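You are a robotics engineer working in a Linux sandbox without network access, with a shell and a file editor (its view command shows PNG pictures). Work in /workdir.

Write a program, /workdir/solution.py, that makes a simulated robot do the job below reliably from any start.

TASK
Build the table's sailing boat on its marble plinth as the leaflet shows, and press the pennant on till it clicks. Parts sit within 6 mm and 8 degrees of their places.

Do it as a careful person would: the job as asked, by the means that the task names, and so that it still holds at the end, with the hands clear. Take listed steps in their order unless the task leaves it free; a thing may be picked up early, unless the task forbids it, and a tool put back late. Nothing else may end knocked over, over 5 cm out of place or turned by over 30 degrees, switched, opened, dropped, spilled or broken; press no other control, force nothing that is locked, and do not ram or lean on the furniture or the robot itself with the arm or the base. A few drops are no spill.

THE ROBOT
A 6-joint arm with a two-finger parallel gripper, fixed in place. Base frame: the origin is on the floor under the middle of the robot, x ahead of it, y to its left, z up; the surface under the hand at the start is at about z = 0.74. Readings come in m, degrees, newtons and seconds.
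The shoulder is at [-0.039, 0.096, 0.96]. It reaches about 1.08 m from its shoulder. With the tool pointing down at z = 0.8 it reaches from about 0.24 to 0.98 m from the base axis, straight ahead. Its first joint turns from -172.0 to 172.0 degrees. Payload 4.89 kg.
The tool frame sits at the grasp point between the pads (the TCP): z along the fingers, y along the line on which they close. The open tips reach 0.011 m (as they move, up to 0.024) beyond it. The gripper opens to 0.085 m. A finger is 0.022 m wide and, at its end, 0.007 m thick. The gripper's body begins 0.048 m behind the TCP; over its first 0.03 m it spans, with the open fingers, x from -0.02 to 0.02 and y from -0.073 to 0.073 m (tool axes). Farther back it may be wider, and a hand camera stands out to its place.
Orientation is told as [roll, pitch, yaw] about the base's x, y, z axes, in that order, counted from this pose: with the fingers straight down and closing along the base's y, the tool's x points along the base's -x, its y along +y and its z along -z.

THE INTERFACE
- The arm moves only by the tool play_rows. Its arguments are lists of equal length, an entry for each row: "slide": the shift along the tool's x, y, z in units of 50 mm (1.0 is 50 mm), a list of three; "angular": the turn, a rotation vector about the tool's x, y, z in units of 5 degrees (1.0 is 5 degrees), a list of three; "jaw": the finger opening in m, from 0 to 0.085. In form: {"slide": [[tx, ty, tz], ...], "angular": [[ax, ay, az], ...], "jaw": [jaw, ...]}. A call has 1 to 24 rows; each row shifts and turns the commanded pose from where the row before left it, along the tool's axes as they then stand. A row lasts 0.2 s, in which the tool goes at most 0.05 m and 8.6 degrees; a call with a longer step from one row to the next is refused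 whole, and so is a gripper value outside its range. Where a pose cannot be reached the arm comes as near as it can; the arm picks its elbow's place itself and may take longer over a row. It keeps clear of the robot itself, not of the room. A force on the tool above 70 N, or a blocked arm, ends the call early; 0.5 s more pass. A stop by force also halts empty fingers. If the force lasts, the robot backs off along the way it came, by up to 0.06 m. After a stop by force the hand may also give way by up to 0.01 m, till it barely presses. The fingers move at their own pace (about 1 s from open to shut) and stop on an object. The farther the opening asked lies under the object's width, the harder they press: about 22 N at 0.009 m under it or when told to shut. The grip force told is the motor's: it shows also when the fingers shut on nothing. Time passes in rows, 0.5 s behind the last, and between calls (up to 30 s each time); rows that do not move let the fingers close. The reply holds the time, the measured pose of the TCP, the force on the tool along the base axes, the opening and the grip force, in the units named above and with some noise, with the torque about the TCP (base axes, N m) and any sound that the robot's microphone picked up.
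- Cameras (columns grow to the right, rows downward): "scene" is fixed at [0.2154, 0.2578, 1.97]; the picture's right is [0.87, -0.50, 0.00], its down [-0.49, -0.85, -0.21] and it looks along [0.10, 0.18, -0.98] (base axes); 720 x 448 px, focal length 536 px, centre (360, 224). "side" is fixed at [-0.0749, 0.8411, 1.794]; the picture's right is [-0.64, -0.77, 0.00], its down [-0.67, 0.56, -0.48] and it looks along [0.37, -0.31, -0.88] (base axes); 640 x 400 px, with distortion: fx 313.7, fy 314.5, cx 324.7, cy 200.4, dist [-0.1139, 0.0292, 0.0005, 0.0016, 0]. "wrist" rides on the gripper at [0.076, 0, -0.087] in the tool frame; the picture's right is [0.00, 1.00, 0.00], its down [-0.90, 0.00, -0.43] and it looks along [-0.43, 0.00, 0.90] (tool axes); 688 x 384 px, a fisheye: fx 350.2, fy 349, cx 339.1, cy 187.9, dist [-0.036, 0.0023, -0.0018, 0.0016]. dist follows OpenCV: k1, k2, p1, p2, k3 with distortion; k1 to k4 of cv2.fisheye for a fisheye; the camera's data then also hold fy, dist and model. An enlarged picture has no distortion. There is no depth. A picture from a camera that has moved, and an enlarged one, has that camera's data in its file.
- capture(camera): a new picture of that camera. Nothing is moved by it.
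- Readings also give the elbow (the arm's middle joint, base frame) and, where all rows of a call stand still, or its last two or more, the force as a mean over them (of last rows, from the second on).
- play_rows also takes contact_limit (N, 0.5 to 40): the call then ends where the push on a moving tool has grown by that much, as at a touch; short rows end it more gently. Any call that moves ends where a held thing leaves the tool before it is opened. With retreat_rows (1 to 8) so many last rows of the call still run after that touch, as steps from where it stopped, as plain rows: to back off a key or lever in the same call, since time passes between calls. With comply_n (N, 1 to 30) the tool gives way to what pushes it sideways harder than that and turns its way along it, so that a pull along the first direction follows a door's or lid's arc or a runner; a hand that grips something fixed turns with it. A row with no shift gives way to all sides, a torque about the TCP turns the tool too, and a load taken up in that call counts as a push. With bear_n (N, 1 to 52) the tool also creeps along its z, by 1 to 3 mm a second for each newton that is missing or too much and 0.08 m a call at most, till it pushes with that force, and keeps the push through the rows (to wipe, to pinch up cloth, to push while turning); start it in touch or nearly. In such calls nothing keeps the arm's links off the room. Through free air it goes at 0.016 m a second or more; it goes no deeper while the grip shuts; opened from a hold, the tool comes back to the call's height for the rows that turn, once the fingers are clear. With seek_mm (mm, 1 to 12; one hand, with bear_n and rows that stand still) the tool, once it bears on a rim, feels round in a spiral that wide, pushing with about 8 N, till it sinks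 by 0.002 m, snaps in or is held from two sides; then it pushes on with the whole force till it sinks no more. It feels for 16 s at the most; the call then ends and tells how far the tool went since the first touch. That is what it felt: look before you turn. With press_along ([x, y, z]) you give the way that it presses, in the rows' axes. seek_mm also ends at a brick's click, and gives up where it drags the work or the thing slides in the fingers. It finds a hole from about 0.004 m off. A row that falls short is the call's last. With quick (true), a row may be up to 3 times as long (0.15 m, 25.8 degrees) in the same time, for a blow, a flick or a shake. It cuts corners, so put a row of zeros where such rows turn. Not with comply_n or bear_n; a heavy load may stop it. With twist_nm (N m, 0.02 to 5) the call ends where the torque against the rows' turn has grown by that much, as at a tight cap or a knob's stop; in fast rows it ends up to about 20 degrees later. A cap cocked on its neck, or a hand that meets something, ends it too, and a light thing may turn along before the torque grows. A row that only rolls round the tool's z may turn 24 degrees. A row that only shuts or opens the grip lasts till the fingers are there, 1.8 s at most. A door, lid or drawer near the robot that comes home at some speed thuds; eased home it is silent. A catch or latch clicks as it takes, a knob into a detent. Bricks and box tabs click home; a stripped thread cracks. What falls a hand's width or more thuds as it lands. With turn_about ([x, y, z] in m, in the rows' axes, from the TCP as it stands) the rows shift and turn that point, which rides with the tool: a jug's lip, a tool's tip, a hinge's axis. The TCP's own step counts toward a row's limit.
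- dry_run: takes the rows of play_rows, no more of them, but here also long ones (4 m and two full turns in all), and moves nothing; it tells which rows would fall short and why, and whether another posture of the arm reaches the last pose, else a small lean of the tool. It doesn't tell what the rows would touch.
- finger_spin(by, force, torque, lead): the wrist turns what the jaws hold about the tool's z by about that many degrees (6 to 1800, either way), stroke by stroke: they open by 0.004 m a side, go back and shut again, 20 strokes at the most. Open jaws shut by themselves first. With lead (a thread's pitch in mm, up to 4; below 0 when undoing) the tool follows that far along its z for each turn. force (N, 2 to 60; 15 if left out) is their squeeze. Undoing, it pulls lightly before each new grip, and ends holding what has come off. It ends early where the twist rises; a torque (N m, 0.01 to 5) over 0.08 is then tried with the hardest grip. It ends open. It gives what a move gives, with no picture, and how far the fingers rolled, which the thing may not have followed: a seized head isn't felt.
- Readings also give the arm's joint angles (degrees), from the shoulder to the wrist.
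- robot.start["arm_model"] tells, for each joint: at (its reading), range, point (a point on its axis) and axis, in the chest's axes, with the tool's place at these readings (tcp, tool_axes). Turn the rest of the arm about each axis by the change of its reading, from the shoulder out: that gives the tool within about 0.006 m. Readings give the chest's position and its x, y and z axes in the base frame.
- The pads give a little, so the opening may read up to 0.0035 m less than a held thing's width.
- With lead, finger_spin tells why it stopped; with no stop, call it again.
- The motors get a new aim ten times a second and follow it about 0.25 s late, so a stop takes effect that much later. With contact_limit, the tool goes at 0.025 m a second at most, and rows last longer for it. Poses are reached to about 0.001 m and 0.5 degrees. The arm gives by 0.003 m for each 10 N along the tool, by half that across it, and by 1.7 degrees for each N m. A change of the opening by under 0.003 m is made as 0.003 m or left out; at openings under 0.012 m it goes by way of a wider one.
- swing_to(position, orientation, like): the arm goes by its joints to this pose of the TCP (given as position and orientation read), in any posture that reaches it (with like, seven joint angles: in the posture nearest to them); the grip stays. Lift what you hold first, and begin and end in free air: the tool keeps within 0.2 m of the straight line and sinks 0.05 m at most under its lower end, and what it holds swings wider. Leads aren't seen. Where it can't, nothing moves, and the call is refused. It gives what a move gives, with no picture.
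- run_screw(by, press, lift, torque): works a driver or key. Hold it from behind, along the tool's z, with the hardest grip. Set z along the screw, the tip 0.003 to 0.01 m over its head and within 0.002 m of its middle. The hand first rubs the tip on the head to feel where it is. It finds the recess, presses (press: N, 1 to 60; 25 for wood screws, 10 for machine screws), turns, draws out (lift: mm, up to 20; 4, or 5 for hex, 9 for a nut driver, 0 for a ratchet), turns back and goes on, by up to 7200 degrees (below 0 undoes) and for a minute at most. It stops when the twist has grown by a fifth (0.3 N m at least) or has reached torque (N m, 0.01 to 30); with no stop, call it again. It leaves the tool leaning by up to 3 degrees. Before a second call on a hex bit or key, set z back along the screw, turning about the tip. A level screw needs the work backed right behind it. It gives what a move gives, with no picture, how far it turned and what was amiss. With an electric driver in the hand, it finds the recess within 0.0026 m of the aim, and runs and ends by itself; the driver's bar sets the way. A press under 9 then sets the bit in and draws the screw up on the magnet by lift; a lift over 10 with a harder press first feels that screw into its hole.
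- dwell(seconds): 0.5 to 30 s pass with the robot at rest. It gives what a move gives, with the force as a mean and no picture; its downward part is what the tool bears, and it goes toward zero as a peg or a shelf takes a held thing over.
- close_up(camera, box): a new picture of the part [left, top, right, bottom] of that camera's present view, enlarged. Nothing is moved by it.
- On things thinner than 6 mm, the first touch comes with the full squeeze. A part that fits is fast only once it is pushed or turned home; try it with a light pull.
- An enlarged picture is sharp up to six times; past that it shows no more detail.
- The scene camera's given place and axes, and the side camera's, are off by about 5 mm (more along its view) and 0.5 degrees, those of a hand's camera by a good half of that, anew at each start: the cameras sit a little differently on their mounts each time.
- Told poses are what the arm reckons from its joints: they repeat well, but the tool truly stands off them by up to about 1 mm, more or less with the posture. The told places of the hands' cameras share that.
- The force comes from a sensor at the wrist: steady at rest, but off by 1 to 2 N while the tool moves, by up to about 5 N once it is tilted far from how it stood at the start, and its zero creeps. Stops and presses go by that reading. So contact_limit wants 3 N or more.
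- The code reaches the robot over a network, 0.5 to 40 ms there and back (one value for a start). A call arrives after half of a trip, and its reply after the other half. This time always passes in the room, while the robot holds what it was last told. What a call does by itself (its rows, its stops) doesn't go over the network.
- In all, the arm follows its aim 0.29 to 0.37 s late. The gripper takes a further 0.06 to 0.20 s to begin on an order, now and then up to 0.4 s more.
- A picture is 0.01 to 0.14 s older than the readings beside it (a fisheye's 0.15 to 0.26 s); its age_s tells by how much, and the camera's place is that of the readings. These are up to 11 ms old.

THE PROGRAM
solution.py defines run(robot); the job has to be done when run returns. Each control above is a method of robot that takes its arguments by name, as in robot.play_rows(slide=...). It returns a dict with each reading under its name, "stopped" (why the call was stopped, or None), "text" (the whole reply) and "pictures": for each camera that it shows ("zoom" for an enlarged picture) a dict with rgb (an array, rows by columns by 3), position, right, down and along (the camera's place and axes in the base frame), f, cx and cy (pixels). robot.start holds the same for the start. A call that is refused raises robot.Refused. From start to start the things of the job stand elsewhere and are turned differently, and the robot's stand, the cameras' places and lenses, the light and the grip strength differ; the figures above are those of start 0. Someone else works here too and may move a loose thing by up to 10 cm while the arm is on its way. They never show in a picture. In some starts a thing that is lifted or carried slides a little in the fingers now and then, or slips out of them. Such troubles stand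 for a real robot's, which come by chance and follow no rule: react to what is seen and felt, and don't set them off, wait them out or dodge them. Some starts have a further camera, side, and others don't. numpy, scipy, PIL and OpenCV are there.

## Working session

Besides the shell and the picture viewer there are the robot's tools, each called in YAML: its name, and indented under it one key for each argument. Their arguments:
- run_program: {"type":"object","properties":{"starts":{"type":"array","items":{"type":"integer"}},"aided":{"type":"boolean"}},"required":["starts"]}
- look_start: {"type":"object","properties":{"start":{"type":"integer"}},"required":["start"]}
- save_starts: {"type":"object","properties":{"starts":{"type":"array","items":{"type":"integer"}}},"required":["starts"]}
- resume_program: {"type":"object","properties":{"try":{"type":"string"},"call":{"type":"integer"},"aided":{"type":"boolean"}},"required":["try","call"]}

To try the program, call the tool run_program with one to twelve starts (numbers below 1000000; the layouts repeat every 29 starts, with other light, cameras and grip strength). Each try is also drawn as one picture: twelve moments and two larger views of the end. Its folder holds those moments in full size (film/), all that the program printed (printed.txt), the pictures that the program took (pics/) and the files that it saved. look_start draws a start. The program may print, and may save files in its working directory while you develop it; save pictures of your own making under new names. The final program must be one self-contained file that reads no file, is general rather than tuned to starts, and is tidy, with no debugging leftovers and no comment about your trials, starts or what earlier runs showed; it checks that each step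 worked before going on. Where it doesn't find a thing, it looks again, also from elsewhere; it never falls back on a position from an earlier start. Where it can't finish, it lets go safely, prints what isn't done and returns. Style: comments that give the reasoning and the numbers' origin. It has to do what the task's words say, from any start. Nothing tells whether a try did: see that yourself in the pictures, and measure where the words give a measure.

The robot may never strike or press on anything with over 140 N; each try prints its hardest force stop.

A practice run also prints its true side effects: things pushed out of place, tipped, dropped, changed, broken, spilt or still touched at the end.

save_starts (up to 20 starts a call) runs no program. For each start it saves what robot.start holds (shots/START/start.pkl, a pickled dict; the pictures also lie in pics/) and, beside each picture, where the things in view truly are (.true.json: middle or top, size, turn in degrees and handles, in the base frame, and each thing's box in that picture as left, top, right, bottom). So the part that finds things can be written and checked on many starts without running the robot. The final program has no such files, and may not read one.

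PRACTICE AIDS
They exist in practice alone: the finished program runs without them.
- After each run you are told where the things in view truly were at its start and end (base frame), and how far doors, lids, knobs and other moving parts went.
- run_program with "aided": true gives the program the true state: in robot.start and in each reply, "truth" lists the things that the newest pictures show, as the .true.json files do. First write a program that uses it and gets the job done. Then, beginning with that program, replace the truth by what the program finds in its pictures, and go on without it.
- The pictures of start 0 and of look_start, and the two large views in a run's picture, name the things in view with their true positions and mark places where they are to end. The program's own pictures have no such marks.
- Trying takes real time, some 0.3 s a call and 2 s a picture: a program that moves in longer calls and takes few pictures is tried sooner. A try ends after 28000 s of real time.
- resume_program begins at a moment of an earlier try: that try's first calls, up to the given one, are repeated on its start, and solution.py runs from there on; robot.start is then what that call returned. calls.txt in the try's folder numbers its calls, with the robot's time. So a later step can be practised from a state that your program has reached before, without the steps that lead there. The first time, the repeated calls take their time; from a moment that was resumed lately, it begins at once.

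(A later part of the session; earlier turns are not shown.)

```bash
cd /workdir; cat src/45_search.py src/70_eyes.py
```

```text
# --------------------------------------------------------------------------- searching

TONE_SPREAD = np.array([0.11, 0.12, 0.16])      # how much a paint's tone varies with the light


class Evidence:
    """How much better each paint explains each pixel than the things that are known already."""

    def __init__(self, picture, known, radius, distance):
        # About 22 pixels to a thing's radius show its form and keep the search quick.
        self.picture = picture.reduced(min(1.0, 22 * distance / picture.focus / radius))
        columns, rows = self.picture.size
        pixels = np.indices((columns, rows)).T.reshape(-1, 2)
        bodies = [*known, *picture.hand]
        _, body, _, paint = self.picture.trace(pixels, bodies)
        paint = paint.reshape(rows, columns)
        # Nothing is read from the hand, nor from the leaflet, whose drawings show the very parts.
        unread = [k for k, (other, _) in enumerate(bodies) if other is SHAPES["leaflet"]]
        blind = np.isin(body, unread).reshape(rows, columns) | (paint == PAINT["hand"])
        self.seen = ~(grown(blind, 1) | self.picture.hidden)

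        tones = tone(self.picture.rgb)
        match = np.array([np.exp(-0.5 * np.sum(((tones - one) / TONE_SPREAD) ** 2, -1) ** 0.7)
                          for one in TONES], np.float32)
        # A known thing's border may lie a pixel or two off, so its paint counts a little farther.
        expected = np.max([match[k] * grown(paint == k, 2 if k else 0) for k in np.unique(paint)], 0)
        expected = np.maximum(expected, match[0])
        self.gain = (match - expected) * self.seen
        self.strange = np.maximum(self.gain[:-1].max(0), 0)

    def stencil(self, shape, place, zoom=2):
        """The paints that the shape shows at a place (-1 for none), and the first pixel's place."""
        points = apply(place, shape.corners)
        pixels = self.picture.project(points)
        first = np.floor(pixels.min(0)).astype(int) - 4
        size = np.minimum(np.ceil(pixels.max(0)).astype(int) + 5 - first, 400)
        canvas = np.zeros(size[::-1] * zoom, np.uint8)
        corners = np.split(((pixels - first) * zoom * 8).clip(0, 1e5).astype(np.int32),
                           shape.first_corner[1:])
        for k in np.argsort(np.maximum.reduceat(points[:, 2], shape.first_corner)):     # top last
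            cv2.fillConvexPoly(canvas, cv2.convexHull(corners[k]), int(shape.paints[k]) + 1, shift=3)
        return canvas[::zoom, ::zoom].astype(int) - 1, first

    def scores(self, shape, place, reach):
        """The score for each shift of the shape by up to `reach` pixels, and the pixels it shows.

        A pixel counts for the shape if its paint explains it. Unexplained pixels close round the
        shape count against it, since it then covers only a piece of something else.
        """
        paints, first = self.stencil(shape, place)
        covered = paints >= 0
        layers = [(self.gain[k], paints == k) for k in np.unique(paints[covered])]
        layers.append((self.strange, -0.7 * (grown(covered, 3) & ~grown(covered, 1))))
        first, size = first - reach, np.array(paints.shape[::-1]) + 2 * reach
        total = sum(cv2.matchTemplate(window(layer, first, size), mask.astype(np.float32),
                                      cv2.TM_CCORR) for layer, mask in layers)
        return total, window(self.seen, first + reach, size - 2 * reach)[covered]

    def presence(self, shape, place, reach=1):
        """The mean score of the shape's visible pixels, and the share of them that is visible.

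        The score is 0.3 to 0.7 where the thing is, and negative over bare cloth.
        """
        total, seen = self.scores(shape, place, reach)
        return float(total.max() / (seen.sum() + 5)), float(seen.mean())

    def shows_paint(self, shape):
        """Whether there is enough unexplained paint of the shape's colours to be a part of it."""
        return np.sum(self.gain[np.unique(shape.paints)].max(0) > 0.25) > 40

    def spots(self, shape, count):
        """The pixels round which most of the shape's paints are found."""
        found = np.maximum(self.gain[np.unique(shape.paints)].max(0), 0)
        radius = shape.radius * self.picture.focus / (self.picture.eye[2] - TABLE)
        found = cv2.GaussianBlur(found, (0, 0), radius / 3)
        peaks = []
        for _ in range(count):
            pixel = cv2.minMaxLoc(found)[3]
            peaks.append(pixel)
            cv2.circle(found, pixel, int(radius) + 1, 0, -1)
        return np.array(peaks)

    def search(self, shape, rests, spot, reach, step):
        """Tries the shape near a spot on its support, lying in each way and at each heading.

        Returns (score, place) pairs.
        """
        picture, found = self.picture, []
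        reach = int(reach * picture.focus / np.linalg.norm(spot - picture.eye)) + 2
        for rest in rests:
            for yaw in range(0, 360, step):
                place = pose(spot) @ turn("z", yaw) @ rest
                _, score, _, shift = cv2.minMaxLoc(self.scores(shape, place, reach)[0])
                middle = apply(place, shape.middle)
                moved = picture.at_height([picture.project(middle) + shift - reach], middle[2])[0]
                found.append((score, shifted(place, moved - middle)))
        return found


def search_in_space(evidences, shape, spot, reach):
    """Tries a shape near a spot at any turn, in views from several sides: (score, place) pairs."""
    found = []
    for rotation in Rotation.random(1500, 0).as_matrix():       # one lies within 20 degrees of any turn
        place = pose(spot, rotation) @ pose(-shape.middle)
        total, across, pulls = 0.0, [], []
        for evidence in evidences:
            picture = evidence.picture
            pixels = int(reach * picture.focus / np.linalg.norm(spot - picture.eye)) + 1
            _, score, _, shift = cv2.minMaxLoc(evidence.scores(shape, place, pixels)[0])
            ray = picture.rays([picture.project(spot) + shift - pixels])[0]
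            total += score
            across.append(np.eye(3) - np.outer(ray, ray))
            pulls.append(across[-1] @ picture.eye)
        middle = np.linalg.solve(sum(across), sum(pulls))       # where the rays come nearest
        miss = np.linalg.norm(across[0] @ middle - pulls[0])
        found.append((total / (1 + (miss / 0.005) ** 2), shifted(place, middle - spot)))
    return found


def leading(found, shape, count, apart=25):
    """The best-scoring places, leaving out those that differ little from a better one."""
    kept = []
    for _, place in sorted(found, key=lambda pair: -pair[0]):
        centred = place @ pose(shape.middle)
        gaps = [difference(centred, other @ pose(shape.middle)) for other in kept]
        if all(shift > shape.radius / 2 or swing > apart for shift, swing in gaps):
            kept.append(place)
            if len(kept) == count:
                break
    return kept


def grown(mask, pixels):
    return cv2.dilate(mask.astype(np.uint8), np.ones((2 * pixels + 1,) * 2, np.uint8)) > 0


def window(image, first, size):
    """A piece of an image, with zeros where it lies outside."""
    shift = np.array([[1, 0, -first[0]], [0, 1, -first[1]]], np.float32)
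    return cv2.warpAffine(image.astype(np.float32, copy=False), shift, tuple(map(int, size)),
                          flags=cv2.INTER_NEAREST)


def arm_cover(joints):
    """Balls that enclose the robot but for its fingers: their middles and radii."""
    tool, line = posture(joints)
    middles, radii = arm_balls(line)
    boxes, halves = (array[5:] for array in hand_boxes(0))      # all but the fingers
    column = SHOULDER - np.outer(np.arange(0, 0.3, 0.1), UP)
    return (np.vstack([middles, column, apply(tool, boxes)]),
            np.r_[radii, [0.1] * len(column), np.linalg.norm(halves, axis=1).clip(0, 0.05)] + 0.01)


def arm_mask(picture, joints):
    """The pixels of a fixed camera's picture that the robot may hide."""
    mask = np.zeros(picture.hidden.shape, np.uint8)
    for middle, radius in zip(*arm_cover(joints)):
        away = middle - picture.eye
        depth = away @ picture.camera[:3, 2]
        if depth > 0.1:       # a ball looks larger toward the picture's edge
            size = radius * picture.focus * np.linalg.norm(away) / depth ** 2
            cv2.circle(mask, tuple(map(int, picture.project(middle))), int(size), 1, -1)
    return mask > 0


def table_outline(picture):
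    """The corners of the cloth as far as a fixed camera's picture shows it."""
    green = cv2.morphologyEx((picture.green & ~picture.hidden).astype(np.uint8), cv2.MORPH_OPEN,
                             np.ones((5, 5), np.uint8))
    _, labels, sizes, _ = cv2.connectedComponentsWithStats(green)
    large = 1 + np.flatnonzero(sizes[1:, cv2.CC_STAT_AREA] > 0.15 * sizes[1:, cv2.CC_STAT_AREA].max())
    return cv2.convexHull(cv2.findNonZero(np.isin(labels, large).astype(np.uint8)))[:, 0]


# --------------------------------------------------------------------------- taking pictures

SKY = TABLE + 0.22            # above the tallest mast in its block
FOLDED = (3, 95, 98, 90)      # joints two to five for a hand drawn in, 0.35 m over the table
WOODEN = [PAINT[paint] for paint in ("wood", "pine", "brass", "orange")]


def some(points, count=40):
    """An even sample of a cloud."""
    return points[::max(1, len(points) // count)]


def cheapest(options, extra):
    """Of (cost, option) pairs, the option that is cheapest with its extra cost; or None.

    The extra costs take long to work out, so they are asked for only while they can matter.
    """
    best = np.inf, None
    for cost, option in sorted(options, key=lambda pair: pair[0]):
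        if cost >= best[0]:
            break
        best = min(best, (cost + extra(option), option), key=lambda pair: pair[0])
    return best[1]


def plainly_seen(eye, points, screens, behind):
    """The share of the points that no screen hides, and that have no wood behind them."""
    rays = unit(points - eye)
    free = trace(eye, rays, screens)[0] > np.linalg.norm(points - eye, axis=1) - 0.002
    return float(np.mean(free & ~np.isin(trace(eye, rays, behind)[3], WOODEN)))


class Eyes:
    """Takes pictures, and brings the arm to where a camera sees what is wanted."""

    def __init__(self, arm, world):
        self.arm, self.world = arm, world
        self.lenses = arm.robot.start["pictures"]
        self.wrist_fix = np.eye(4)        # how the hand's camera sits off its told pose
        self.scene = Picture(self.lenses["scene"])        # keeps the scene camera's true pose
        self.scene.hidden = arm_mask(self.scene, arm.joints)
        self.table_pixels = None
        self.outline_table(self.scene)

    def outline_table(self, picture):
        self.table_pixels = table_outline(picture)
        self.world.cloth = picture.at_height(self.table_pixels, TABLE)[:, :2].astype(np.float32)

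    def from_above(self, data):
        picture = Picture(data, self.arm.tool, self.arm.width).seen_from(self.scene.camera)
        picture.hidden = arm_mask(picture, self.arm.joints)
        return picture

    def overview(self, new_outline=False):
        """A picture of the scene camera, in which all but the table top is masked."""
        self.arm.rest()
        picture = self.from_above(self.arm.robot.capture(camera="scene")["pictures"]["scene"])
        picture.hand += self.arm.carried(self.arm.tool)
        if new_outline:
            self.outline_table(picture)
        table = cv2.fillConvexPoly(np.zeros(picture.hidden.shape, np.uint8), self.table_pixels, 1)
        picture.hidden |= table == 0
        return picture

    def aside_poses(self):
        """Two poses that keep the arm out of the scene camera's way, the nearer one first."""
        moments = cv2.moments(self.world.cloth)
        x, y = np.array([moments["m10"], moments["m01"]]) / moments["m00"] - SHOULDER[:2]
        now = self.arm.joints
        # The hand stands 15 degrees left of the upper arm, so it comes 60 degrees to either side.
        bases = np.clip(np.degrees(np.arctan2(y, x)) + (-80, 45), JOINT_LOW[0] + 1, JOINT_HIGH[0] - 1)
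        return [posture([base, *FOLDED, np.clip(now[5], -160, 160)])[0]
                for base in sorted(bases, key=lambda base: abs(base - now[0]))]

    def enlarge(self, camera, pixels, border):
        """The data of an enlarged, square picture round some pixels of a camera's view."""
        size = np.array(self.lenses[camera]["rgb"].shape[1::-1])
        pixels = np.clip(pixels, 0, size)
        half = np.ptp(pixels, axis=0).max() / 2 + border
        half = np.clip(half, size.max() / 12, size.min() / 2 - 1)       # sixfold is the sharpest
        middle = np.clip((pixels.min(0) + pixels.max(0)) / 2, half + 0.5, size - half - 0.5)
        corners = np.r_[middle - half, middle + half].tolist()
        self.arm.rest()
        return self.arm.robot.close_up(camera=camera, box=corners)["pictures"]["zoom"]

    def close_up(self, points, margin=0.01):
        """An enlarged picture from the hand of the points, as far as its camera sees them."""
        lens = self.lenses["wrist"]
        local = apply(inverse(self.arm.tool @ CAMERA), points)
        off_axis = np.arctan2(np.hypot(local[:, 0], local[:, 1]), local[:, 2])[:, None]
        pixels = unit(local[:, :2]) * lens["f"] * off_axis * (1 + lens["dist"][0] * off_axis ** 2)
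        data = self.enlarge("wrist", pixels + (lens["cx"], lens["cy"]),
                            margin * lens["f"] / np.median(local[:, 2]))
        picture = Picture(data, self.arm.tool, self.arm.width)
        return picture.seen_from(picture.mount @ self.wrist_fix)

    def close_up_from_above(self, points):
        picture = self.from_above(self.enlarge("scene", self.scene.project(points), 15))
        picture.play = 0.002      # its pose was found at the table's level, and the arm errs too
        return picture

    def move(self, options, extra, gap, floor=TABLE):
        """Goes to the cheapest of some (cost, tool pose) pairs that leaves the given gap."""
        arm, room = self.arm, Room(self.world.bodies(), floor)
        jaw, load = arm.width if arm.part else OPEN, arm.load
        reachable = [(cost + 0.5 * travel(arm.joints, joints), (tool, joints))
                     for cost, tool in options if (joints := joints_for(tool)) is not None]
        best = cheapest(reachable, lambda option: extra(*option)
                        if room.gap(option[1], jaw, load) > gap else np.inf)
        if best is None:
            raise Trouble("the arm finds no place to look from")
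        arm.go(room, best[0])

    def view(self, points, others, margin=0.01, headings=None, lean=0, floor=TABLE):
        """Goes to where the hand's camera sees the points past the other bodies, and looks.

        The look is to have one of the `headings`, and the hand about the given `lean`; the camera
        looks 25.5 degrees flatter than the hand leans.
        """
        middle = (points.min(0) + points.max(0)) / 2
        # The picture spans 31 degrees to each side, and the fingers reach 0.13 m past the camera.
        distance = max(0.19, 2.0 * (np.linalg.norm(points - middle, axis=1).max() + margin))
        hand = hand_shape(round((self.arm.width if self.arm.part else OPEN) * 1000))
        options = []
        for yaw, tilt, more in product(range(0, 360, 15), (-15, 0, 15, 30), (0, 0.05, 0.12, 0.2)):
            astray = np.abs((yaw - np.array(headings or yaw) + 180) % 360 - 180).min()
            options.append(((astray + abs(tilt - lean)) / 40 + more / 0.1,
                            pose(middle) @ turn("z", yaw) @ turn("y", 180 - tilt)
                            @ pose(-apply(CAMERA, (0, 0, distance + more)))))

        def hidden(tool, _):
            eye, screens = apply(tool, CAMERA[:3, 3]), [*others, (hand, tool), *self.arm.carried(tool)]
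            return (5 - 4 * in_sight(eye, some(points), screens)
                    - plainly_seen(eye, some(points), [], others))

        self.move(options, hidden, 0.028, floor)
        picture = self.close_up(points, margin)
        picture.hand += self.arm.carried(self.arm.tool)
        return picture

    def view_berth(self, hover, mouth, carrier):
        """A picture from beside a berth, of the held part and of the hole or peg it is to meet.

        Right over the berth the part would hide the hole, and wood does not show before wood.
        """
        arm, bodies = self.arm, self.world.bodies()
        hand, others = hand_shape(round(arm.width * 1000)), self.world.bodies([carrier])
        load = arm.load
        heights = apply(hover, load)[:, 2]
        foot = some(load[heights < heights.min() + 0.02])

        def unclear(tool, _):
            camera = tool @ CAMERA
            local = apply(inverse(camera), mouth)
            framed = np.mean(np.all(np.abs(local[:, :2]) < local[:, 2:] * (0.8, 0.5), axis=1))
            screens = [*others, (hand, tool), *arm.carried(tool)]
            return 0.3 * (2 - plainly_seen(camera[:3, 3], apply(tool, foot), [], bodies)
                          - framed * plainly_seen(camera[:3, 3], some(mouth), screens, others))

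        self.move([(up + out, shifted(hover, out * turn("z", yaw)[:3, 0] + up * UP))
                   for up, out, yaw in product((0, 0.02, 0.05, 0.1, 0.16), (0.03, 0.05, 0.08, 0.12),
                                               range(0, 360, 30))], unclear, 0.012)
        return self.close_up(np.vstack([apply(arm.tool, load), mouth]))

    def view_held(self):
        """Pictures of the held part from both cameras.

        The hand's camera sees a flat part edge on, and cannot tell how far it has slid or swung
        between the pads. So the hand leans aside till the scene camera sees the part's side.
        """
        arm, bodies, eye = self.arm, self.world.bodies(), self.scene.eye
        hand, load = hand_shape(round(arm.width * 1000)), some(arm.load, 80)

        def unclear(tool, joints):
            points = apply(tool, load)
            rays = unit(points - eye)
            middles, radii = arm_cover(joints)
            passes = np.linalg.norm(np.cross(middles - eye, rays[:, None]), axis=2)
            on_cloth = [cv2.pointPolygonTest(self.table_pixels, pixel, True) > 15
                        for pixel in self.scene.project(points).tolist()]
            share = np.mean(np.all(passes > radii, axis=1) & on_cloth)
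            return 2 - (1.5 * share * plainly_seen(eye, points, [(hand, tool)], bodies)
                        + 0.5 * plainly_seen(apply(tool, CAMERA[:3, 3]), points, [], bodies))

        options = []
        for x, y, z, yaw, lean in product((-0.2, -0.1, 0, 0.1, 0.2), (-0.2, -0.1, 0, 0.1, 0.2),
                                          (0.16, 0.26), range(0, 360, 30), (-60, -45, 45, 60)):
            tool = (pose(self.world.places["plinth"][:3, 3] + (x, y, z))
                    @ turn("z", yaw) @ turn("x", 180 + lean))
            options.append((1 - abs(tool[:3, 1] @ unit(tool[:3, 3] - eye)), tool))
        self.move(options, unclear, 0.025)
        points = apply(arm.tool, arm.load)
        return [self.close_up(points), self.close_up_from_above(points)]
```

```bash
cd /workdir; cat src/75_scout.py dev/hooks.py dev/t7.py dev/lib.py lg.sh build.sh
```

```text
# --------------------------------------------------------------------------- finding things

PRESENT = 0.15        # a thing scores 0.25 to 0.75 where it is, and under 0.15 elsewhere
LOOSE_PARTS = ("hull", "cabin", "lifebuoy", "rudder", "wheel")
ASLANT = (55, 125, 235, 305)      # headings, from the bow, that show all of a part's lean and height


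def yaw_step(shape):
    return 6 if shape.radius > 0.08 else 15


def best_of(fits, enough=np.inf):
    """The best of some fits; the rest is not worked out once one is good enough."""
    best = None
    for one in fits:
        if best is None or one.merit > best.merit + 0.05:       # the earlier ones are likelier
            best = one
        if best.merit > enough:
            break
    return best


class Scout:
    """Finds the things, and keeps their places in the world up to date."""

    def __init__(self, eyes):
        self.eyes, self.arm, self.world = eyes, eyes.arm, eyes.world

    def company(self, name):
        """A thing's shape with all that rides on it, and the other bodies."""
        return self.world.assembly(name), self.world.bodies(self.world.family(name))

    def candidates(self, picture, name, count=3):
        """The likeliest places of a thing in a wide picture, the best one first."""
        shape, others = self.company(name)
        evidence = Evidence(picture, others, shape.radius, picture.eye[2] - TABLE)
        height = TABLE + apply(RESTS[name][0], shape.middle)[2]
        found = []
        for x, y, _ in evidence.picture.at_height(evidence.spots(shape, 6), height):
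            found += evidence.search(shape, RESTS[name], np.array([x, y, TABLE]),
                                     0.6 * shape.radius, yaw_step(shape))
        if shape.radius < 0.08:
            return leading(found, shape, count, apart=180)
        fits = [fit([picture], shape, place, spreads((10, 10, 0.1), (0.01, 0.01, 5)), others, 0.016)
                for place in leading(found, shape, count)]
        fits.sort(key=lambda one: -one.support - evidence.presence(shape, one.place)[0])
        return [one.place for one in fits]

    def best_fit(self, pictures, evidences, shape, others, found, spread):
        """Fits the leading guesses; returns the best place, or None if none is borne out."""
        best = 0.0, None
        for guess in leading(found, shape, 5):
            place, support, _ = fit(pictures, shape, guess, spread, others,
                                    min(0.012, shape.radius / 6))
            presence = np.mean([evidence.presence(shape, place)[0] for evidence in evidences])
            if support > GOOD_FIT and presence > PRESENT and support + presence > best[0]:
                best = support + presence, place
        return best[1]

    def identify(self, name, guess):
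        """Looks at a likely place from close by: does the thing lie there, and how?"""
        shape, others = self.company(name)
        self.world.set(name, guess)
        points, spot = apply(guess, shape.cloud), apply(guess, shape.middle)
        pictures, evidences = [], []

        def look(*how):
            pictures.append(self.eyes.view(points, others, *how))
            distance = np.linalg.norm(spot - pictures[-1].eye)
            evidences.append(Evidence(pictures[-1], others, shape.radius, distance))

        look(0.03)
        found = evidences[0].search(shape, RESTS[name], np.r_[spot[:2], TABLE], 0.03, yaw_step(shape))
        place = self.best_fit(pictures, evidences, shape, others, found,
                              spreads((5, 5, 0.3), (1, 1, 8)))
        if place is None and name in STEPS and evidences[0].shows_paint(shape):
            # It may lean on something or lie on it; a second side tells how high it is.
            look(0.04, [heading(pictures[0].camera) - 90 + side for side in (-110, 110)], 15)
            found = search_in_space(evidences, shape, spot + 0.015 * UP, 0.04)
            place = self.best_fit(pictures, evidences, shape, others, found, spreads(6, 15))
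        if place is not None:
            self.world.set(name, place)
        return place is not None

    def wide_pictures(self):
        """Ever new pictures of the table: with the arm on either side, then from the hand."""
        for aside in self.eyes.aside_poses():
            self.arm.go(Room(self.world.bodies()), aside)
            yield self.eyes.overview()
        for x, y in product((0, -0.3, 0.3), (0, -0.2, 0.2)):
            patch = box((x - 0.13, x + 0.13), (y - 0.1, y + 0.1), (0,))
            yield self.eyes.view(apply(self.world.places["plinth"], patch), self.world.bodies(), 0.04)

    def find(self, name, first=()):
        """Looks for a thing in the given pictures, then in new ones, till it is identified."""
        tried = []
        for picture in chain(first, self.wide_pictures()):
            for guess in self.candidates(picture, name):
                spot = apply(guess, SHAPES[name].middle)
                if sum(np.linalg.norm(spot - other) < 0.015 for other in tried) < 2:
                    tried.append(spot)
                    if self.identify(name, guess):
                        return
        raise Hopeless(f"the {name} is nowhere to be seen")

    def refit(self, name, pictures, width=0.004, rises=(0,)):
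        """Fits a thing where it is thought to be, and notes its place if the fit is sound."""
        shape, place, others = SHAPES[name], self.world.places[name], self.world.bodies([name])
        if self.world.berths[name] and name != "hull":        # it can only rock in its hole
            spread, frame = spreads((0.7, 0.7, 2 if len(rises) > 1 else 1), (1.5, 2, 2)), place
        else:
            tilt = np.degrees(0.001 / shape.radius)
            spread, frame = spreads((2, 2, 0.7), (tilt, tilt, 3)), None
        best = best_of((fit(pictures, shape, shifted(place, rise * UP), spread, others, width, frame)
                        for rise in rises), 0.7)
        if best.sound:
            self.world.set(name, best.place)
        return best

    def measure(self, name, sides=1, width=0.004):
        """Refits a thing in new views. It may sit higher or lower on its peg than was thought."""
        place, others = self.world.places[name], self.world.bodies([name])
        points = apply(place, SHAPES[name].cloud)
        headings, pictures = [heading(place) + yaw for yaw in ASLANT], []
        for _ in range(sides):
            pictures.append(self.eyes.view(points, others, 0.012, headings, 15))
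            used = heading(pictures[-1].camera) - 90
            headings = [one for one in headings if np.cos(np.radians(one - used)) < 0.1]
        rises = (0, 0.005, 0.01, -0.005, 0.016) if self.world.berths[name] else (0,)
        return self.refit(name, pictures, width, rises).sound

    def confirm(self, name):
        """Makes sure how a part stands. All else is aimed from the hull, so it gets two views."""
        if not self.measure(name, 2 if name == "hull" else 1):
            self.relocate(name)

    def relocate(self, name):
        """Finds a thing that a picture did not show as expected: first from two other sides."""
        if self.measure(name, 2, 0.008):
            return
        # It may have been moved together with what it rides on.
        base, stayed = name, self.world.places[name]
        while self.world.berths[base]:
            base = self.world.berths[base].carrier
        if base != name:
            if not self.measure(base, 2, 0.008):
                self.find(base)
            moved = difference(stayed, self.world.places[name])[0] > 0.002
            if moved and self.measure(name, 2, 0.008):
                return
        if not self.identify(name, stayed):
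            self.find(name)

    def refresh(self):
        """Checks in an overview that nothing has been moved, and finds what has."""
        picture = self.eyes.overview()
        evidence = Evidence(picture, [(SHAPES["leaflet"], self.world.places["leaflet"])], 0.02, 1.0)
        loose = [name for name, berth in self.world.berths.items() if not berth and name != "leaflet"]
        for name in loose:
            shape, others = self.company(name)
            place = self.world.places[name]
            score, seen = evidence.presence(shape, place)
            seen *= in_sight(picture.eye, some(apply(place, shape.cloud)), others)
            if seen > 0.7 and score < PRESENT:
                self.find(name, [picture])

    def look_into_block(self, guess):
        """Tells which block stands at a place, and which way round, by the parts that it holds."""
        plain = SHAPES["sail block"]
        others = self.world.bodies(SPARE_X)
        room_taken = apply(guess, box(*zip(plain.low, (*plain.high[:2], SKY - TABLE))))
        outward = min((heading(guess) + yaw for yaw in (90, 270)),
                      key=lambda yaw: -turn("z", yaw)[:2, 0] @ guess[:2, 3])
        picture = self.eyes.view(room_taken, [], 0.02, [outward], 15, SKY)
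        distance = np.linalg.norm(guess[:3, 3] - picture.eye)
        found = Evidence(picture, others, plain.radius, distance).search(
            plain, RESTS["sail block"], guess[:3, 3], 0.04, 6)
        place = fit([picture], plain, leading(found, plain, 1)[0],
                    spreads((8, 8, 0.3), (0.1, 0.1, 5)), others, 0.012).place
        evidence = Evidence(picture, [*others, (plain, place)], 0.05, distance)

        def merit(option):
            return np.mean([evidence.presence(SHAPES[part], option[1] @ berth.offset, 4)[0]
                            for part, berth in STOWED.items() if berth.carrier == option[0]])

        best = max(product(SPARE_X, (place, place @ turn("z", 180))), key=merit)
        if merit(best) < PRESENT:
            raise Trouble("a block is not where the overview showed it")
        return *best, picture

    def calibrate_wrist(self):
        """Finds how the hand's camera sits, and the plinth's exact place, from four sides."""
        shape, others = self.company("plinth")
        place = self.world.places["plinth"]
        points = apply(place, shape.cloud)
        pictures = [self.eyes.view(points, others, 0.015, [heading(place) + yaw], lean)
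                    for yaw, lean in ((60, 15), (120, -15), (240, 15), (300, -15))]
        # The task gives about 3 mm and 0.3 degrees for the camera, and 1 mm for the arm.
        fix, plinth = calibrate(pictures, [(shape, place)], spreads(3, 0.4),
                                spreads((6, 6, 0.5), (0.05, 0.05, 2)))
        if plinth.support < GOOD_FIT:
            raise Trouble("the views of the plinth do not agree")
        self.eyes.wrist_fix = fix
        # The name plate and the thick peg tell the bow from the stern.
        either = [fit(pictures, shape, plinth.place @ turn("z", yaw), spreads(0.2, 0.05), others, 0.001)
                  for yaw in (0, 180)]
        self.world.set("plinth", max(either, key=lambda one: one.support).place)

    def survey(self, aside):
        """Finds everything on the table. The hand stays high till the masts are known."""
        world, eyes = self.world, self.eyes
        self.arm.go(Room(world.bodies(), SKY), aside)
        world.places.clear()
        world.berths.clear()
        overview = eyes.overview(new_outline=True)
        for name in ("leaflet", "plinth", *SPARE_X, "hull"):
            world.set(name, self.candidates(overview, name)[0])
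        rough = dict(world.places)

        blocks = [self.look_into_block(rough[name]) for name in SPARE_X]
        if blocks[0][0] == blocks[1][0]:
            raise Trouble("the two blocks cannot be told apart")
        for block, place, _ in blocks:
            world.set(block, place)
        for part, berth in STOWED.items():
            world.set(part, world.place_of(berth))
        if not self.identify("plinth", rough["plinth"]):
            raise Trouble("the plinth is not where the overview showed it")
        self.calibrate_wrist()
        for block, _, picture in blocks:
            for name in world.family(block):
                self.refit(name, [picture.seen_from(picture.mount @ eyes.wrist_fix)], 0.008)

        # The plinth and the blocks are now known well enough to tell how the scene camera hangs.
        anchors = [(SHAPES[name], world.places[name]) for name in ("plinth", *SPARE_X)]
        overview.mount = shifted(overview.camera, (world.places["plinth"] - rough["plinth"])[:3, 3])
        calibrate([overview], anchors, spreads(15, 0.7))
        eyes.scene.camera = overview.camera
        for name in ("leaflet", *LOOSE_PARTS):
            world.set(name, self.candidates(overview, name)[0])
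        for name in LOOSE_PARTS:
            self.find(name, [overview])




# ---- development hooks (not part of the final program)
import time as _time, pickle as _pickle, traceback as _tb
np.set_printoptions(precision=2, suppress=True, linewidth=200)
_NAMES={'boat hull':'hull','blue cabin':'cabin','red lifebuoy':'lifebuoy','steering wheel':'wheel','boat rudder':'rudder','blue mizzen sail':'mizzen','orange jib sail':'jib','white main sail':'main sail','red pennant':'pennant','marble plinth':'plinth'}
_G={'depth':0,'n':0,'call':0,'t':0.0,'truth':{},'pic':0}
def _log(*a): print(f"[{_G['call']:3d} {_G['t']:5.0f}]"+' '*_G['depth'],*a,flush=True)
def _name(shape): return next((n for n,s in SHAPES.items() if s is shape),'assembly')
def _d(a,b):
    s=as_step(inverse(a)@b); return f"{s[:3]*1000} {np.degrees(s[3:])}"
class _Robot:
    def __init__(s,r): s.r=r; s.start=r.start; s.Refused=r.Refused
    def __getattr__(s,k):
        def f(**kw):
            r=getattr(s.r,k)(**kw); _G['call']+=1; _G['t']=r.get('time',_G['t'])
            if k in('capture','close_up'): _G['pic']+=1
            for t in r.get('truth',[]): _G['truth'][_NAMES.get(t['name'],t['name'])]=t
            if k in('play_rows','dwell'):
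                extra=[l for l in r['text'].split('\n') if not l.startswith(('time','position','orientation','contact_force','wrist_torque','grip_','joint','elbow','chest'))and l.strip()]
                if r['stopped'] or 'contact_limit' in kw or 'bear_n' in kw or any('sound' in l or 'hear' in l or 'click' in l or 'thud' in l for l in extra) or np.abs(r['contact_force']).max()>7:
                    _log('.',len(kw.get('jaw',[])),kw.get('contact_limit',''),np.array(r['position'])*1000,'F',r['contact_force'],'w',r['grip_width'],' '.join(extra)[:150])
            return r
        return f
_fit=fit
def fit(pictures,shape,place,spread,others=(),width=0.004,frame=None):
    R=_fit(pictures,shape,place,spread,others,width,frame); new,q=R[:2]; n=_name(shape)
    t=_G['truth'].get(n); e='' if t is None else f" err {(apply(new,shape.middle)-t['centre'])*1000}"
    _G['n']+=1; _log(f"fit#{_G['n']} {n} q={q:.2f} d={R.doubt:.2f} moved {_d(place,new)}{e}")
    ims=[]
    for p in pictures:
        im=np.ascontiguousarray(p.rgb.astype(np.uint8)); o=Outline(p,shape,new,others).search(.0006)
        ok=(np.abs(o.misfit(new))<np.maximum(.0004,o.scale))&(o.weight>.3) if len(o.points) else []
        for px,g,f in zip(o.pixels,ok,o.faint): cv2.circle(im,tuple(np.round(px*8).astype(int)),8,(0,255,255) if f else (0,0,255) if g else (255,0,255),-1,cv2.LINE_AA,3)
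        ims.append(cv2.resize(im,(im.shape[1]*688//im.shape[0],688)))
    cv2.imwrite(f"f{_G['n']:03d}_{n.replace(' ','')}.jpg",np.hstack(ims)[...,::-1],[1,85])
    return R
_calibrate=calibrate
def calibrate(pictures,bodies,*a):
    r=_calibrate(pictures,bodies,*a); _log('calibrate',_d(np.eye(4),r[0]),'body',_d(bodies[0][1],r[1].place),np.round(r[1][1:],2)); return r
def _wrap(cls,k):
    f=getattr(cls,k)
    def g(s,*a,**kw):
        _log(k,*[x for x in a if isinstance(x,(str,tuple,float))]); _G['depth']+=1; t=_time.process_time()
        try: r=f(s,*a,**kw)
        finally: _G['depth']-=1
        if isinstance(r,(bool,np.bool_,str)): _log(k,'->',r)
        if k=='route':
            h=s.tools[r[0]]; _log('route ->',r[1].carrier,'w',s.widths[r[0]],'tcp',h[:3,3]*1000,'z',h[:3,2],f'{_time.process_time()-t:.1f}s')
        if k in('build','survey') and cls is Builder:
            _pickle.dump((s.world.places,s.world.cloth,s.eyes.wrist_fix,s.eyes.scene.camera,s.eyes.table_pixels,_G['call']),open(f"state_{a[0].replace(' ','') if a else 'survey'}{'_2' if a and a[0] in _G.setdefault('built',[]) else ''}.pkl",'wb'))
            if a: _G['built'].append(a[0])
            if a: _log('DONE',a[0],_d(s.world.place_of(s.world.berths[a[0]]),s.world.places[a[0]]),f'cpu {_time.process_time():.0f} pics',_G['pic'])
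        return r
    setattr(cls,k,g)
for _c,_ks in ((Builder,'pick grasp study take_aim lower press_pennant release lay_down build survey'),(Scout,'relocate identify find measure refresh look_into_block calibrate_wrist'),(Planner,'route fallback')):
    for _k in _ks.split():
        if hasattr(_c,_k): _wrap(_c,_k)
_play=Arm.play
def _pl(s,poses,**kw):
    d=difference(s.aim,poses[0])
    if d[0]>.05 or d[1]>8.6: _log('LONG FIRST ROW',d,s.joints,s.aim[:3,3],poses[0][:3,3])
    r=_play(s,poses,**kw); d=difference(s.aim,s.tool)
    if d[0]>.002 or d[1]>1: _log('aim off',np.array(d)*(1000,1),s.joints)
    return r
Arm.play=_pl
_feel=Arm.feel
def _fl(s):
    r=_feel(s)
    if __import__('sys')._getframe(1).f_code.co_name!='rest': _log('feel',r,s.tool[:3,3]*1000,s.width)
    return r
Arm.feel=_fl
_presence=Evidence.presence
def _pres(s,shape,place,reach=1):
    r=_presence(s,shape,place,reach); _G.setdefault('pres',[]).append(f"{_name(shape)[:4]} {r[0]:.2f}/{r[1]:.1f}"); return r
Evidence.presence=_pres
_log0=_log
def _log(*a):
    if _G.get('pres'): _log0('presence',', '.join(_G.pop('pres')))
    _log0(*a)
_run=run
def run(robot):
    if RESUME:
        places,cloth,wf,sc,tp,_G['call']=_pickle.loads(RESUME)
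        def survey(s):
            s.world.cloth,s.eyes.wrist_fix,s.eyes.scene.camera,s.eyes.table_pixels=cloth,wf,sc,tp
            for n in ['leaflet','plinth',*SPARE_X,*STEPS]:
                if n in places: s.world.set(n,places[n])
        Builder.survey=survey
        for c in ('wrist','scene'):
            if c not in robot.start.get('pictures',{}): robot.start.setdefault('pictures',{})[c]=robot.capture(camera=c)['pictures'][c]; _G['call']+=1
    try: _run(_Robot(robot))
    except Exception: _tb.print_exc(file=__import__('sys').stdout)
    _log('end cpu',_time.process_time(),'pics',_G['pic'])
# planner test for fallen parts:  t7.py start name [name...]
from t6 import *
def route(w,name):
    out=[]
    for leg in range(5):
        P=Planner(w,name); src=w.berth_now(name)
        try: idx,berth=P.route(src)
        except Trouble as e: return out+['FAIL']
        h=P.tools[idx]
        lean=[round(angle_between((w.place_of(b)@h)[:3,2],-UP)) for b in (src,berth)]
        out.append(f"{berth.carrier} w{P.widths[idx]*1000:.0f} {lean}")
        w.set(name,w.place_of(berth))
        if berth in STEPS[name]: return out
    return out+['LOOP']
if __name__=='__main__':
  i=int(sys.argv[1]); rng=np.random.default_rng(i)
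  for name in sys.argv[2:]:
    for k,rest in enumerate(RESTS[name]):
        for rep in range(2):
            w=world(i)
            for n in STEPS:
                if n==name: break
                w.set(n,w.place_of(STEPS[n][0]))
            spot=w.free_spot(name); w.set(name,pose(spot)@turn('z',rng.uniform(0,360))@rest)
            t=time.process_time(); r=route(w,name)
            print(name,k,np.round(-rest[2,:3],2),r,f'{time.process_time()-t:.1f}s',flush=True)
import sys,pickle,json,time,os,glob
sys.path[:0]=['/workdir','/workdir/dev']
for _f in sorted(glob.glob('/workdir/src/*.py')): exec(compile(open(_f).read(),_f,'exec'))
from mont import mont
np.set_printoptions(precision=3,suppress=True,linewidth=200)
def overlay(pic,bodies,only=None,r=8,im=None,col=(255,0,255)):
    im=np.ascontiguousarray(pic.rgb.astype(np.uint8)) if im is None else im
    for k,(sh,pl) in enumerate(bodies):
        if only is not None and k not in only: continue
        o=Outline(pic,sh,pl,bodies[:k]+bodies[k+1:]+pic.hand)
        for p in o.pixels: cv2.circle(im,tuple(np.round(p*8).astype(int)),r,col,-1,cv2.LINE_AA,3)
    return im
NAMES={'boat hull':'hull','blue cabin':'cabin','red lifebuoy':'lifebuoy','steering wheel':'wheel','boat rudder':'rudder','blue mizzen sail':'mizzen','orange jib sail':'jib','white main sail':'main sail','red pennant':'pennant','sail block':'sail block','fittings block':'fittings block','marble plinth':'plinth','leaflet':'leaflet'}
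def truth(i):
    th={}
    for f in glob.glob(f'/workdir/shots/{i}/pics/*.true.json'):
        for x in json.load(open(f))['things']: th[NAMES.get(x['name'],x['name'])]=x
    return th
def start(i): return pickle.load(open(f'/workdir/shots/{i}/start.pkl','rb'))
#!/bin/bash
# lg.sh run from_call to_call [pattern to drop]
awk -v a=$2 -v b=$3 '{ if (match($0,/^\[ *[0-9]+/)) c=substr($0,2,RLENGTH-1)+0; if (c>=a && c<=b) print }' runs/$1/printed.txt | grep -v "mean force:\|aim off" | grep -v "${4:-XXXX}" | sed 's/stopped in row \([0-9]*\): the force on the tool changed.*/TOUCH \1/' | cut -c1-170
#!/bin/bash
# build.sh            -> final solution.py
# build.sh dev [state.pkl] -> with logging hooks (and a resumed world)
cd /workdir
cat src/*.py > solution.py
if [ "$1" = dev ]; then
  cat dev/hooks.py >> solution.py
  if [ -n "$2" ]; then python -c "import pickle,sys;b=open('$2','rb').read();print('RESUME =',b);print('resume at call',pickle.loads(b)[-1],file=sys.stderr)" >> solution.py; else echo "RESUME = None" >> solution.py; fi
fi
python -c "import solution"
```

```bash
cd /workdir; ls runs; ls runs/017_start0 | head -30; grep -n -i -B6 -A3 "left the tool\|slipped" runs/017_start0/printed.txt | cut -c1-220 | head -60; grep -n -i -B6 -A3 "left the tool\|slipped" runs/017_start1/printed.txt | cut -c1-220 | head -80
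```

```text
002_start0
003_start0
004_start0
005_start0
006_start0
007_start0
008_start0
009_start0
010_start0
011_start0
012_start0
013_start0
014_start0
015_start0
016_start0
016_start1
017_start0
017_start1
calls.txt
f001_leaflet.jpg
f002_leaflet.jpg
f003_leaflet.jpg
f004_plinth.jpg
f005_plinth.jpg
f006_plinth.jpg
f007_sailblock.jpg
f008_sailblock.jpg
f009_sailblock.jpg
f010_fittingsblock.jpg
f011_fittingsblock.jpg
f012_fittingsblock.jpg
f013_hull.jpg
f014_hull.jpg
f015_hull.jpg
f016_sailblock.jpg
f017_sailblock.jpg
f018_plinth.jpg
f019_plinth.jpg
f020_plinth.jpg
f021_plinth.jpg
f022_plinth.jpg
f023_plinth.jpg
f024_plinth.jpg
f025_fittingsblock.jpg
f026_jib.jpg
f027_pennant.jpg
f028_sailblock.jpg
f029_mizzen.jpg
137-[ 49   113]    . 8 5 [326.1 725.2 794.1] F [0.1, -0.2, 0.6] w 0.0704 
138-[ 50   114]    . 6 5 [325.9 725.1 782.4] F [0.6, 0.0, 0.8] w 0.0704 
139-[ 55   119]    feel [ 0.25 -0.28  0.26] [327.  725.2 783.5] 0.0704
140-[ 58   123]   feel [ 0.4  -0.27 -2.14] [327.1 725.  791.4] 0.0573
141-[ 60   125]   feel [ 0.24 -0.49 -2.27] [327.3 724.9 803.2] 0.0573
142-[ 60   125]  take_aim 0.35
143:[ 62   135]   . 14  [474.8 490.4 858.6] F [0.4, -0.1, -0.2] w 0.0032 heard: thud stopped in row 14: the held thing left the tool; the commanded pose is now the measured one
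144:Trying again, as the arm stopped in row 14: the held thing left the tool; the commanded pose is now the measured one.
145-[ 62   135]  take_aim 0.35
146:Trying again, as the hull has slipped out of the fingers.
147-[ 63   136]  find hull
148-[ 66   141]   fit#66 hull q=0.44 d=0.52 moved [ 4.67  0.21 -1.03] [-0.03  0.84  0.06] err [ 3.07  3.16 -1.21]
149-[ 66   141]   fit#67 hull q=0.32 d=0.74 moved [-1.19  0.22  2.62] [ 0.02  0.52 -0.04] err [-8.21  7.16 -1.21]
178-[ 99   192]    aim off [2.02 0.09] [  4.6  52.8  69.4 122.1  89.9   2.3]
179-[103   195]    feel [ 0.06 -0.21  0.1 ] [817.1 195.1 767.9] 0.0484
180-[106   199]   feel [ 0.7   0.34 -1.06] [817.2 194.8 775.8] 0.036
181-[107   201]   aim off [2.07 0.31] [  4.5  51.2  68.9 120.1  89.9   2.2]
182-[108   202]   feel [ 1.13  0.36 -0.99] [816.8 195.1 787.3] 0.036
183-[108   202]  take_aim 0.35
184:[109   206]   . 22  [660.3 408.1 866.2] F [0.6, -0.7, -0.2] w 0.0 heard: thud stopped in row 16: the held thing left the tool; the commanded pose is now the measured one
185:Trying again, as the cabin has slipped out of the fingers.
186-[109   206]  find cabin
187-[112   211]   identify cabin
188-[115   218]    fit#78 cabin q=0.83 d=0.15 moved [-0.4   2.04  0.34] [-0.09  0.18  6.25] err [ 0.08 -0.65  0.45]
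--
264-[183   322]    . 8 5 [369.5 401.9 781.6] F [0.7, -0.2, 0.7] w 0.0445 
265-[184   324]    . 6 5 [369.6 401.8 770. ] F [0.1, 0.0, 0.3] w 0.0445 
266-[186   326]    feel [0.03 0.21 0.49] [369.7 401.8 770. ] 0.0445
267-[189   330]   feel [ 0.41  0.53 -0.45] [369.6 401.8 778. ] 0.0316
268-[191   332]   feel [ 0.3   0.4  -0.48] [369.3 401.7 789.4] 0.0316
269-[191   332]  take_aim 0.35
270:[192   337]   . 22  [311.9 379.3 800.9] F [0.4, 0.5, 0.8] w 0.0 stopped in row 22: the held thing left the tool; the commanded pose is now the measured one
271:Trying again, as the wheel has slipped out of the fingers.
272-[192   337]  find wheel
273-[195   342]   identify wheel
274-[198   347]    fit#100 wheel q=0.93 d=0.10 moved [0.31 0.37 0.89] [ 0.78 -0.96  1.1 ] err [-1.03 -0.89 -0.56]
```

```bash
cd /workdir; cat dev/t6.py; cat shots/0/pics/000_scene.true.json | head -c 3500; echo; tail -5 runs/017_start1/calls.txt | cut -c1-300
```

```text
# offline planner test
from lib import *
W=pickle.load(open('/workdir/dev/worlds.pkl','rb'))
def world(i):
    w=World(); places,w.cloth=W[i]
    for n in ["leaflet","plinth",*SPARE_X,*STEPS]: w.set(n,places[n].copy())
    return w
if __name__=='__main__':
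  for i in map(int,sys.argv[1:]):
    w=world(i); print('== start',i); j=np.delete(start(i)['joint angles'],2)
    for name in STEPS:
        for leg in range(4):
            t=time.process_time()
            src=w.berth_now(name)
            P=Planner(w,name)
            try: idx,berth=P.route(src)
            except Trouble as e:
                print('  FAIL',e,round(time.process_time()-t,1)); berth=STEPS[name][0]; w.set(name,w.place_of(berth)); break
            hold,width=P.tools[idx],P.widths[idx]
            g=[P.visit(b,hold,width) for b in (src,berth)]
            lean=[angle_between((w.place_of(b)@hold)[:3,2],-UP) for b in (src,berth)]
            t1=time.process_time()
            a=joints_for(w.place_of(src)@hold@pose((0,0,-APPROACH)))
            p1=Room(w.bodies()).path(j,a,g[0][1])
            a=joints_for(shifted(w.place_of(src)@hold,(src.entry+.02)*UP)); b=joints_for(shifted(w.place_of(berth)@hold,(berth.entry+.012)*UP))
            p2=Room(w.bodies([name])).path(a,b,width,apply(inverse(hold),SHAPES[name].cloud))
            j=joints_for(w.place_of(berth)@hold@pose((0,0,-APPROACH)))
            print(f'  {name:9s}->{str(berth.carrier):14s} w{width*1000:4.0f} tcp{np.round(hold[:3,3]*1000)} z{np.round(hold[:3,2],2)} lean{np.round(lean)} gaps{[round(x[0]*1000,1) for x in g]} sight {tenon_in_sight(name,hold,width):.2f} rows {p1 and len(p1)} {p2 and len(p2)} t {t1-t:.1f} {time.process_time()-t1:.1f}',flush=True)
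            w.set(name,w.place_of(berth))
            if berth in STEPS[name]: break
{"time_s": 0.0, "things": [{"name": "boat hull", "centre": [0.327, 0.724, 0.771], "size": [0.32, 0.058, 0.062], "yaw": 126.0, "tilt": 0, "foot_top_z": [0.74, 0.802], "box": [238, 112, 365, 174]}, {"name": "blue cabin", "centre": [0.787, 0.045, 0.75], "size": [0.078, 0.036, 0.02], "yaw": -19.0, "tilt": 0, "foot_top_z": [0.74, 0.76], "box": [603, 283, 645, 306]}, {"name": "red lifebuoy", "centre": [0.023, 0.821, 0.745], "size": [0.036, 0.036, 0.011], "yaw": -62.0, "tilt": 0, "foot_top_z": [0.74, 0.751], "box": [162, 165, 177, 179]}, {"name": "steering wheel", "centre": [0.055, 0.67, 0.748], "size": [0.016, 0.032, 0.062], "yaw": 14.0, "tilt": 90, "foot_top_z": [0.74, 0.756], "box": [198, 207, 221, 229]}, {"name": "boat rudder", "centre": [0.67, 0.378, 0.746], "size": [0.054, 0.012, 0.043], "yaw": -53.0, "tilt": 90, "foot_top_z": [0.74, 0.752], "box": [490, 184, 511, 209]}, {"name": "blue mizzen sail", "centre": [0.242, 0.52, 0.816], "size": [0.07, 0.011, 0.137], "yaw": -34.0, "tilt": 1, "foot_top_z": [0.747, 0.885], "box": [293, 225, 305, 231]}, {"name": "orange jib sail", "centre": [0.656, 0.205, 0.83], "size": [0.102, 0.008, 0.165], "yaw": -33.0, "tilt": 2, "foot_top_z": [0.745, 0.914], "box": [523, 249, 567, 264]}, {"name": "white main sail", "centre": [0.265, 0.589, 0.846], "size": [0.106, 0.011, 0.2], "yaw": -34.0, "tilt": 2, "foot_top_z": [0.744, 0.948], "box": [279, 180, 324, 199]}, {"name": "red pennant", "centre": [0.647, 0.128, 0.781], "size": [0.05, 0.015, 0.022], "yaw": -33.0, "tilt": 0, "foot_top_z": [0.77, 0.792], "box": [546, 290, 570, 297]}, {"name": "sail block", "centre": [0.238, 0.565, 0.755], "size": [0.17, 0.12, 0.03], "yaw": -34.0, "tilt": 0, "foot_top_z": [0.74, 0.77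], "box": [259, 189, 311, 245]}, {"name": "marble plinth", "centre": [0.428, 0.428, 0.763], "size": [0.24, 0.1, 0.046], "yaw": -45.0, "tilt": 0, "foot_top_z": [0.74, 0.786], "box": [355, 195, 456, 263]}]}
208 378.0 s capture
209 381.4 s capture
210 384.8 s capture
211 388.1 s capture
212 394.7 s play_rows
```

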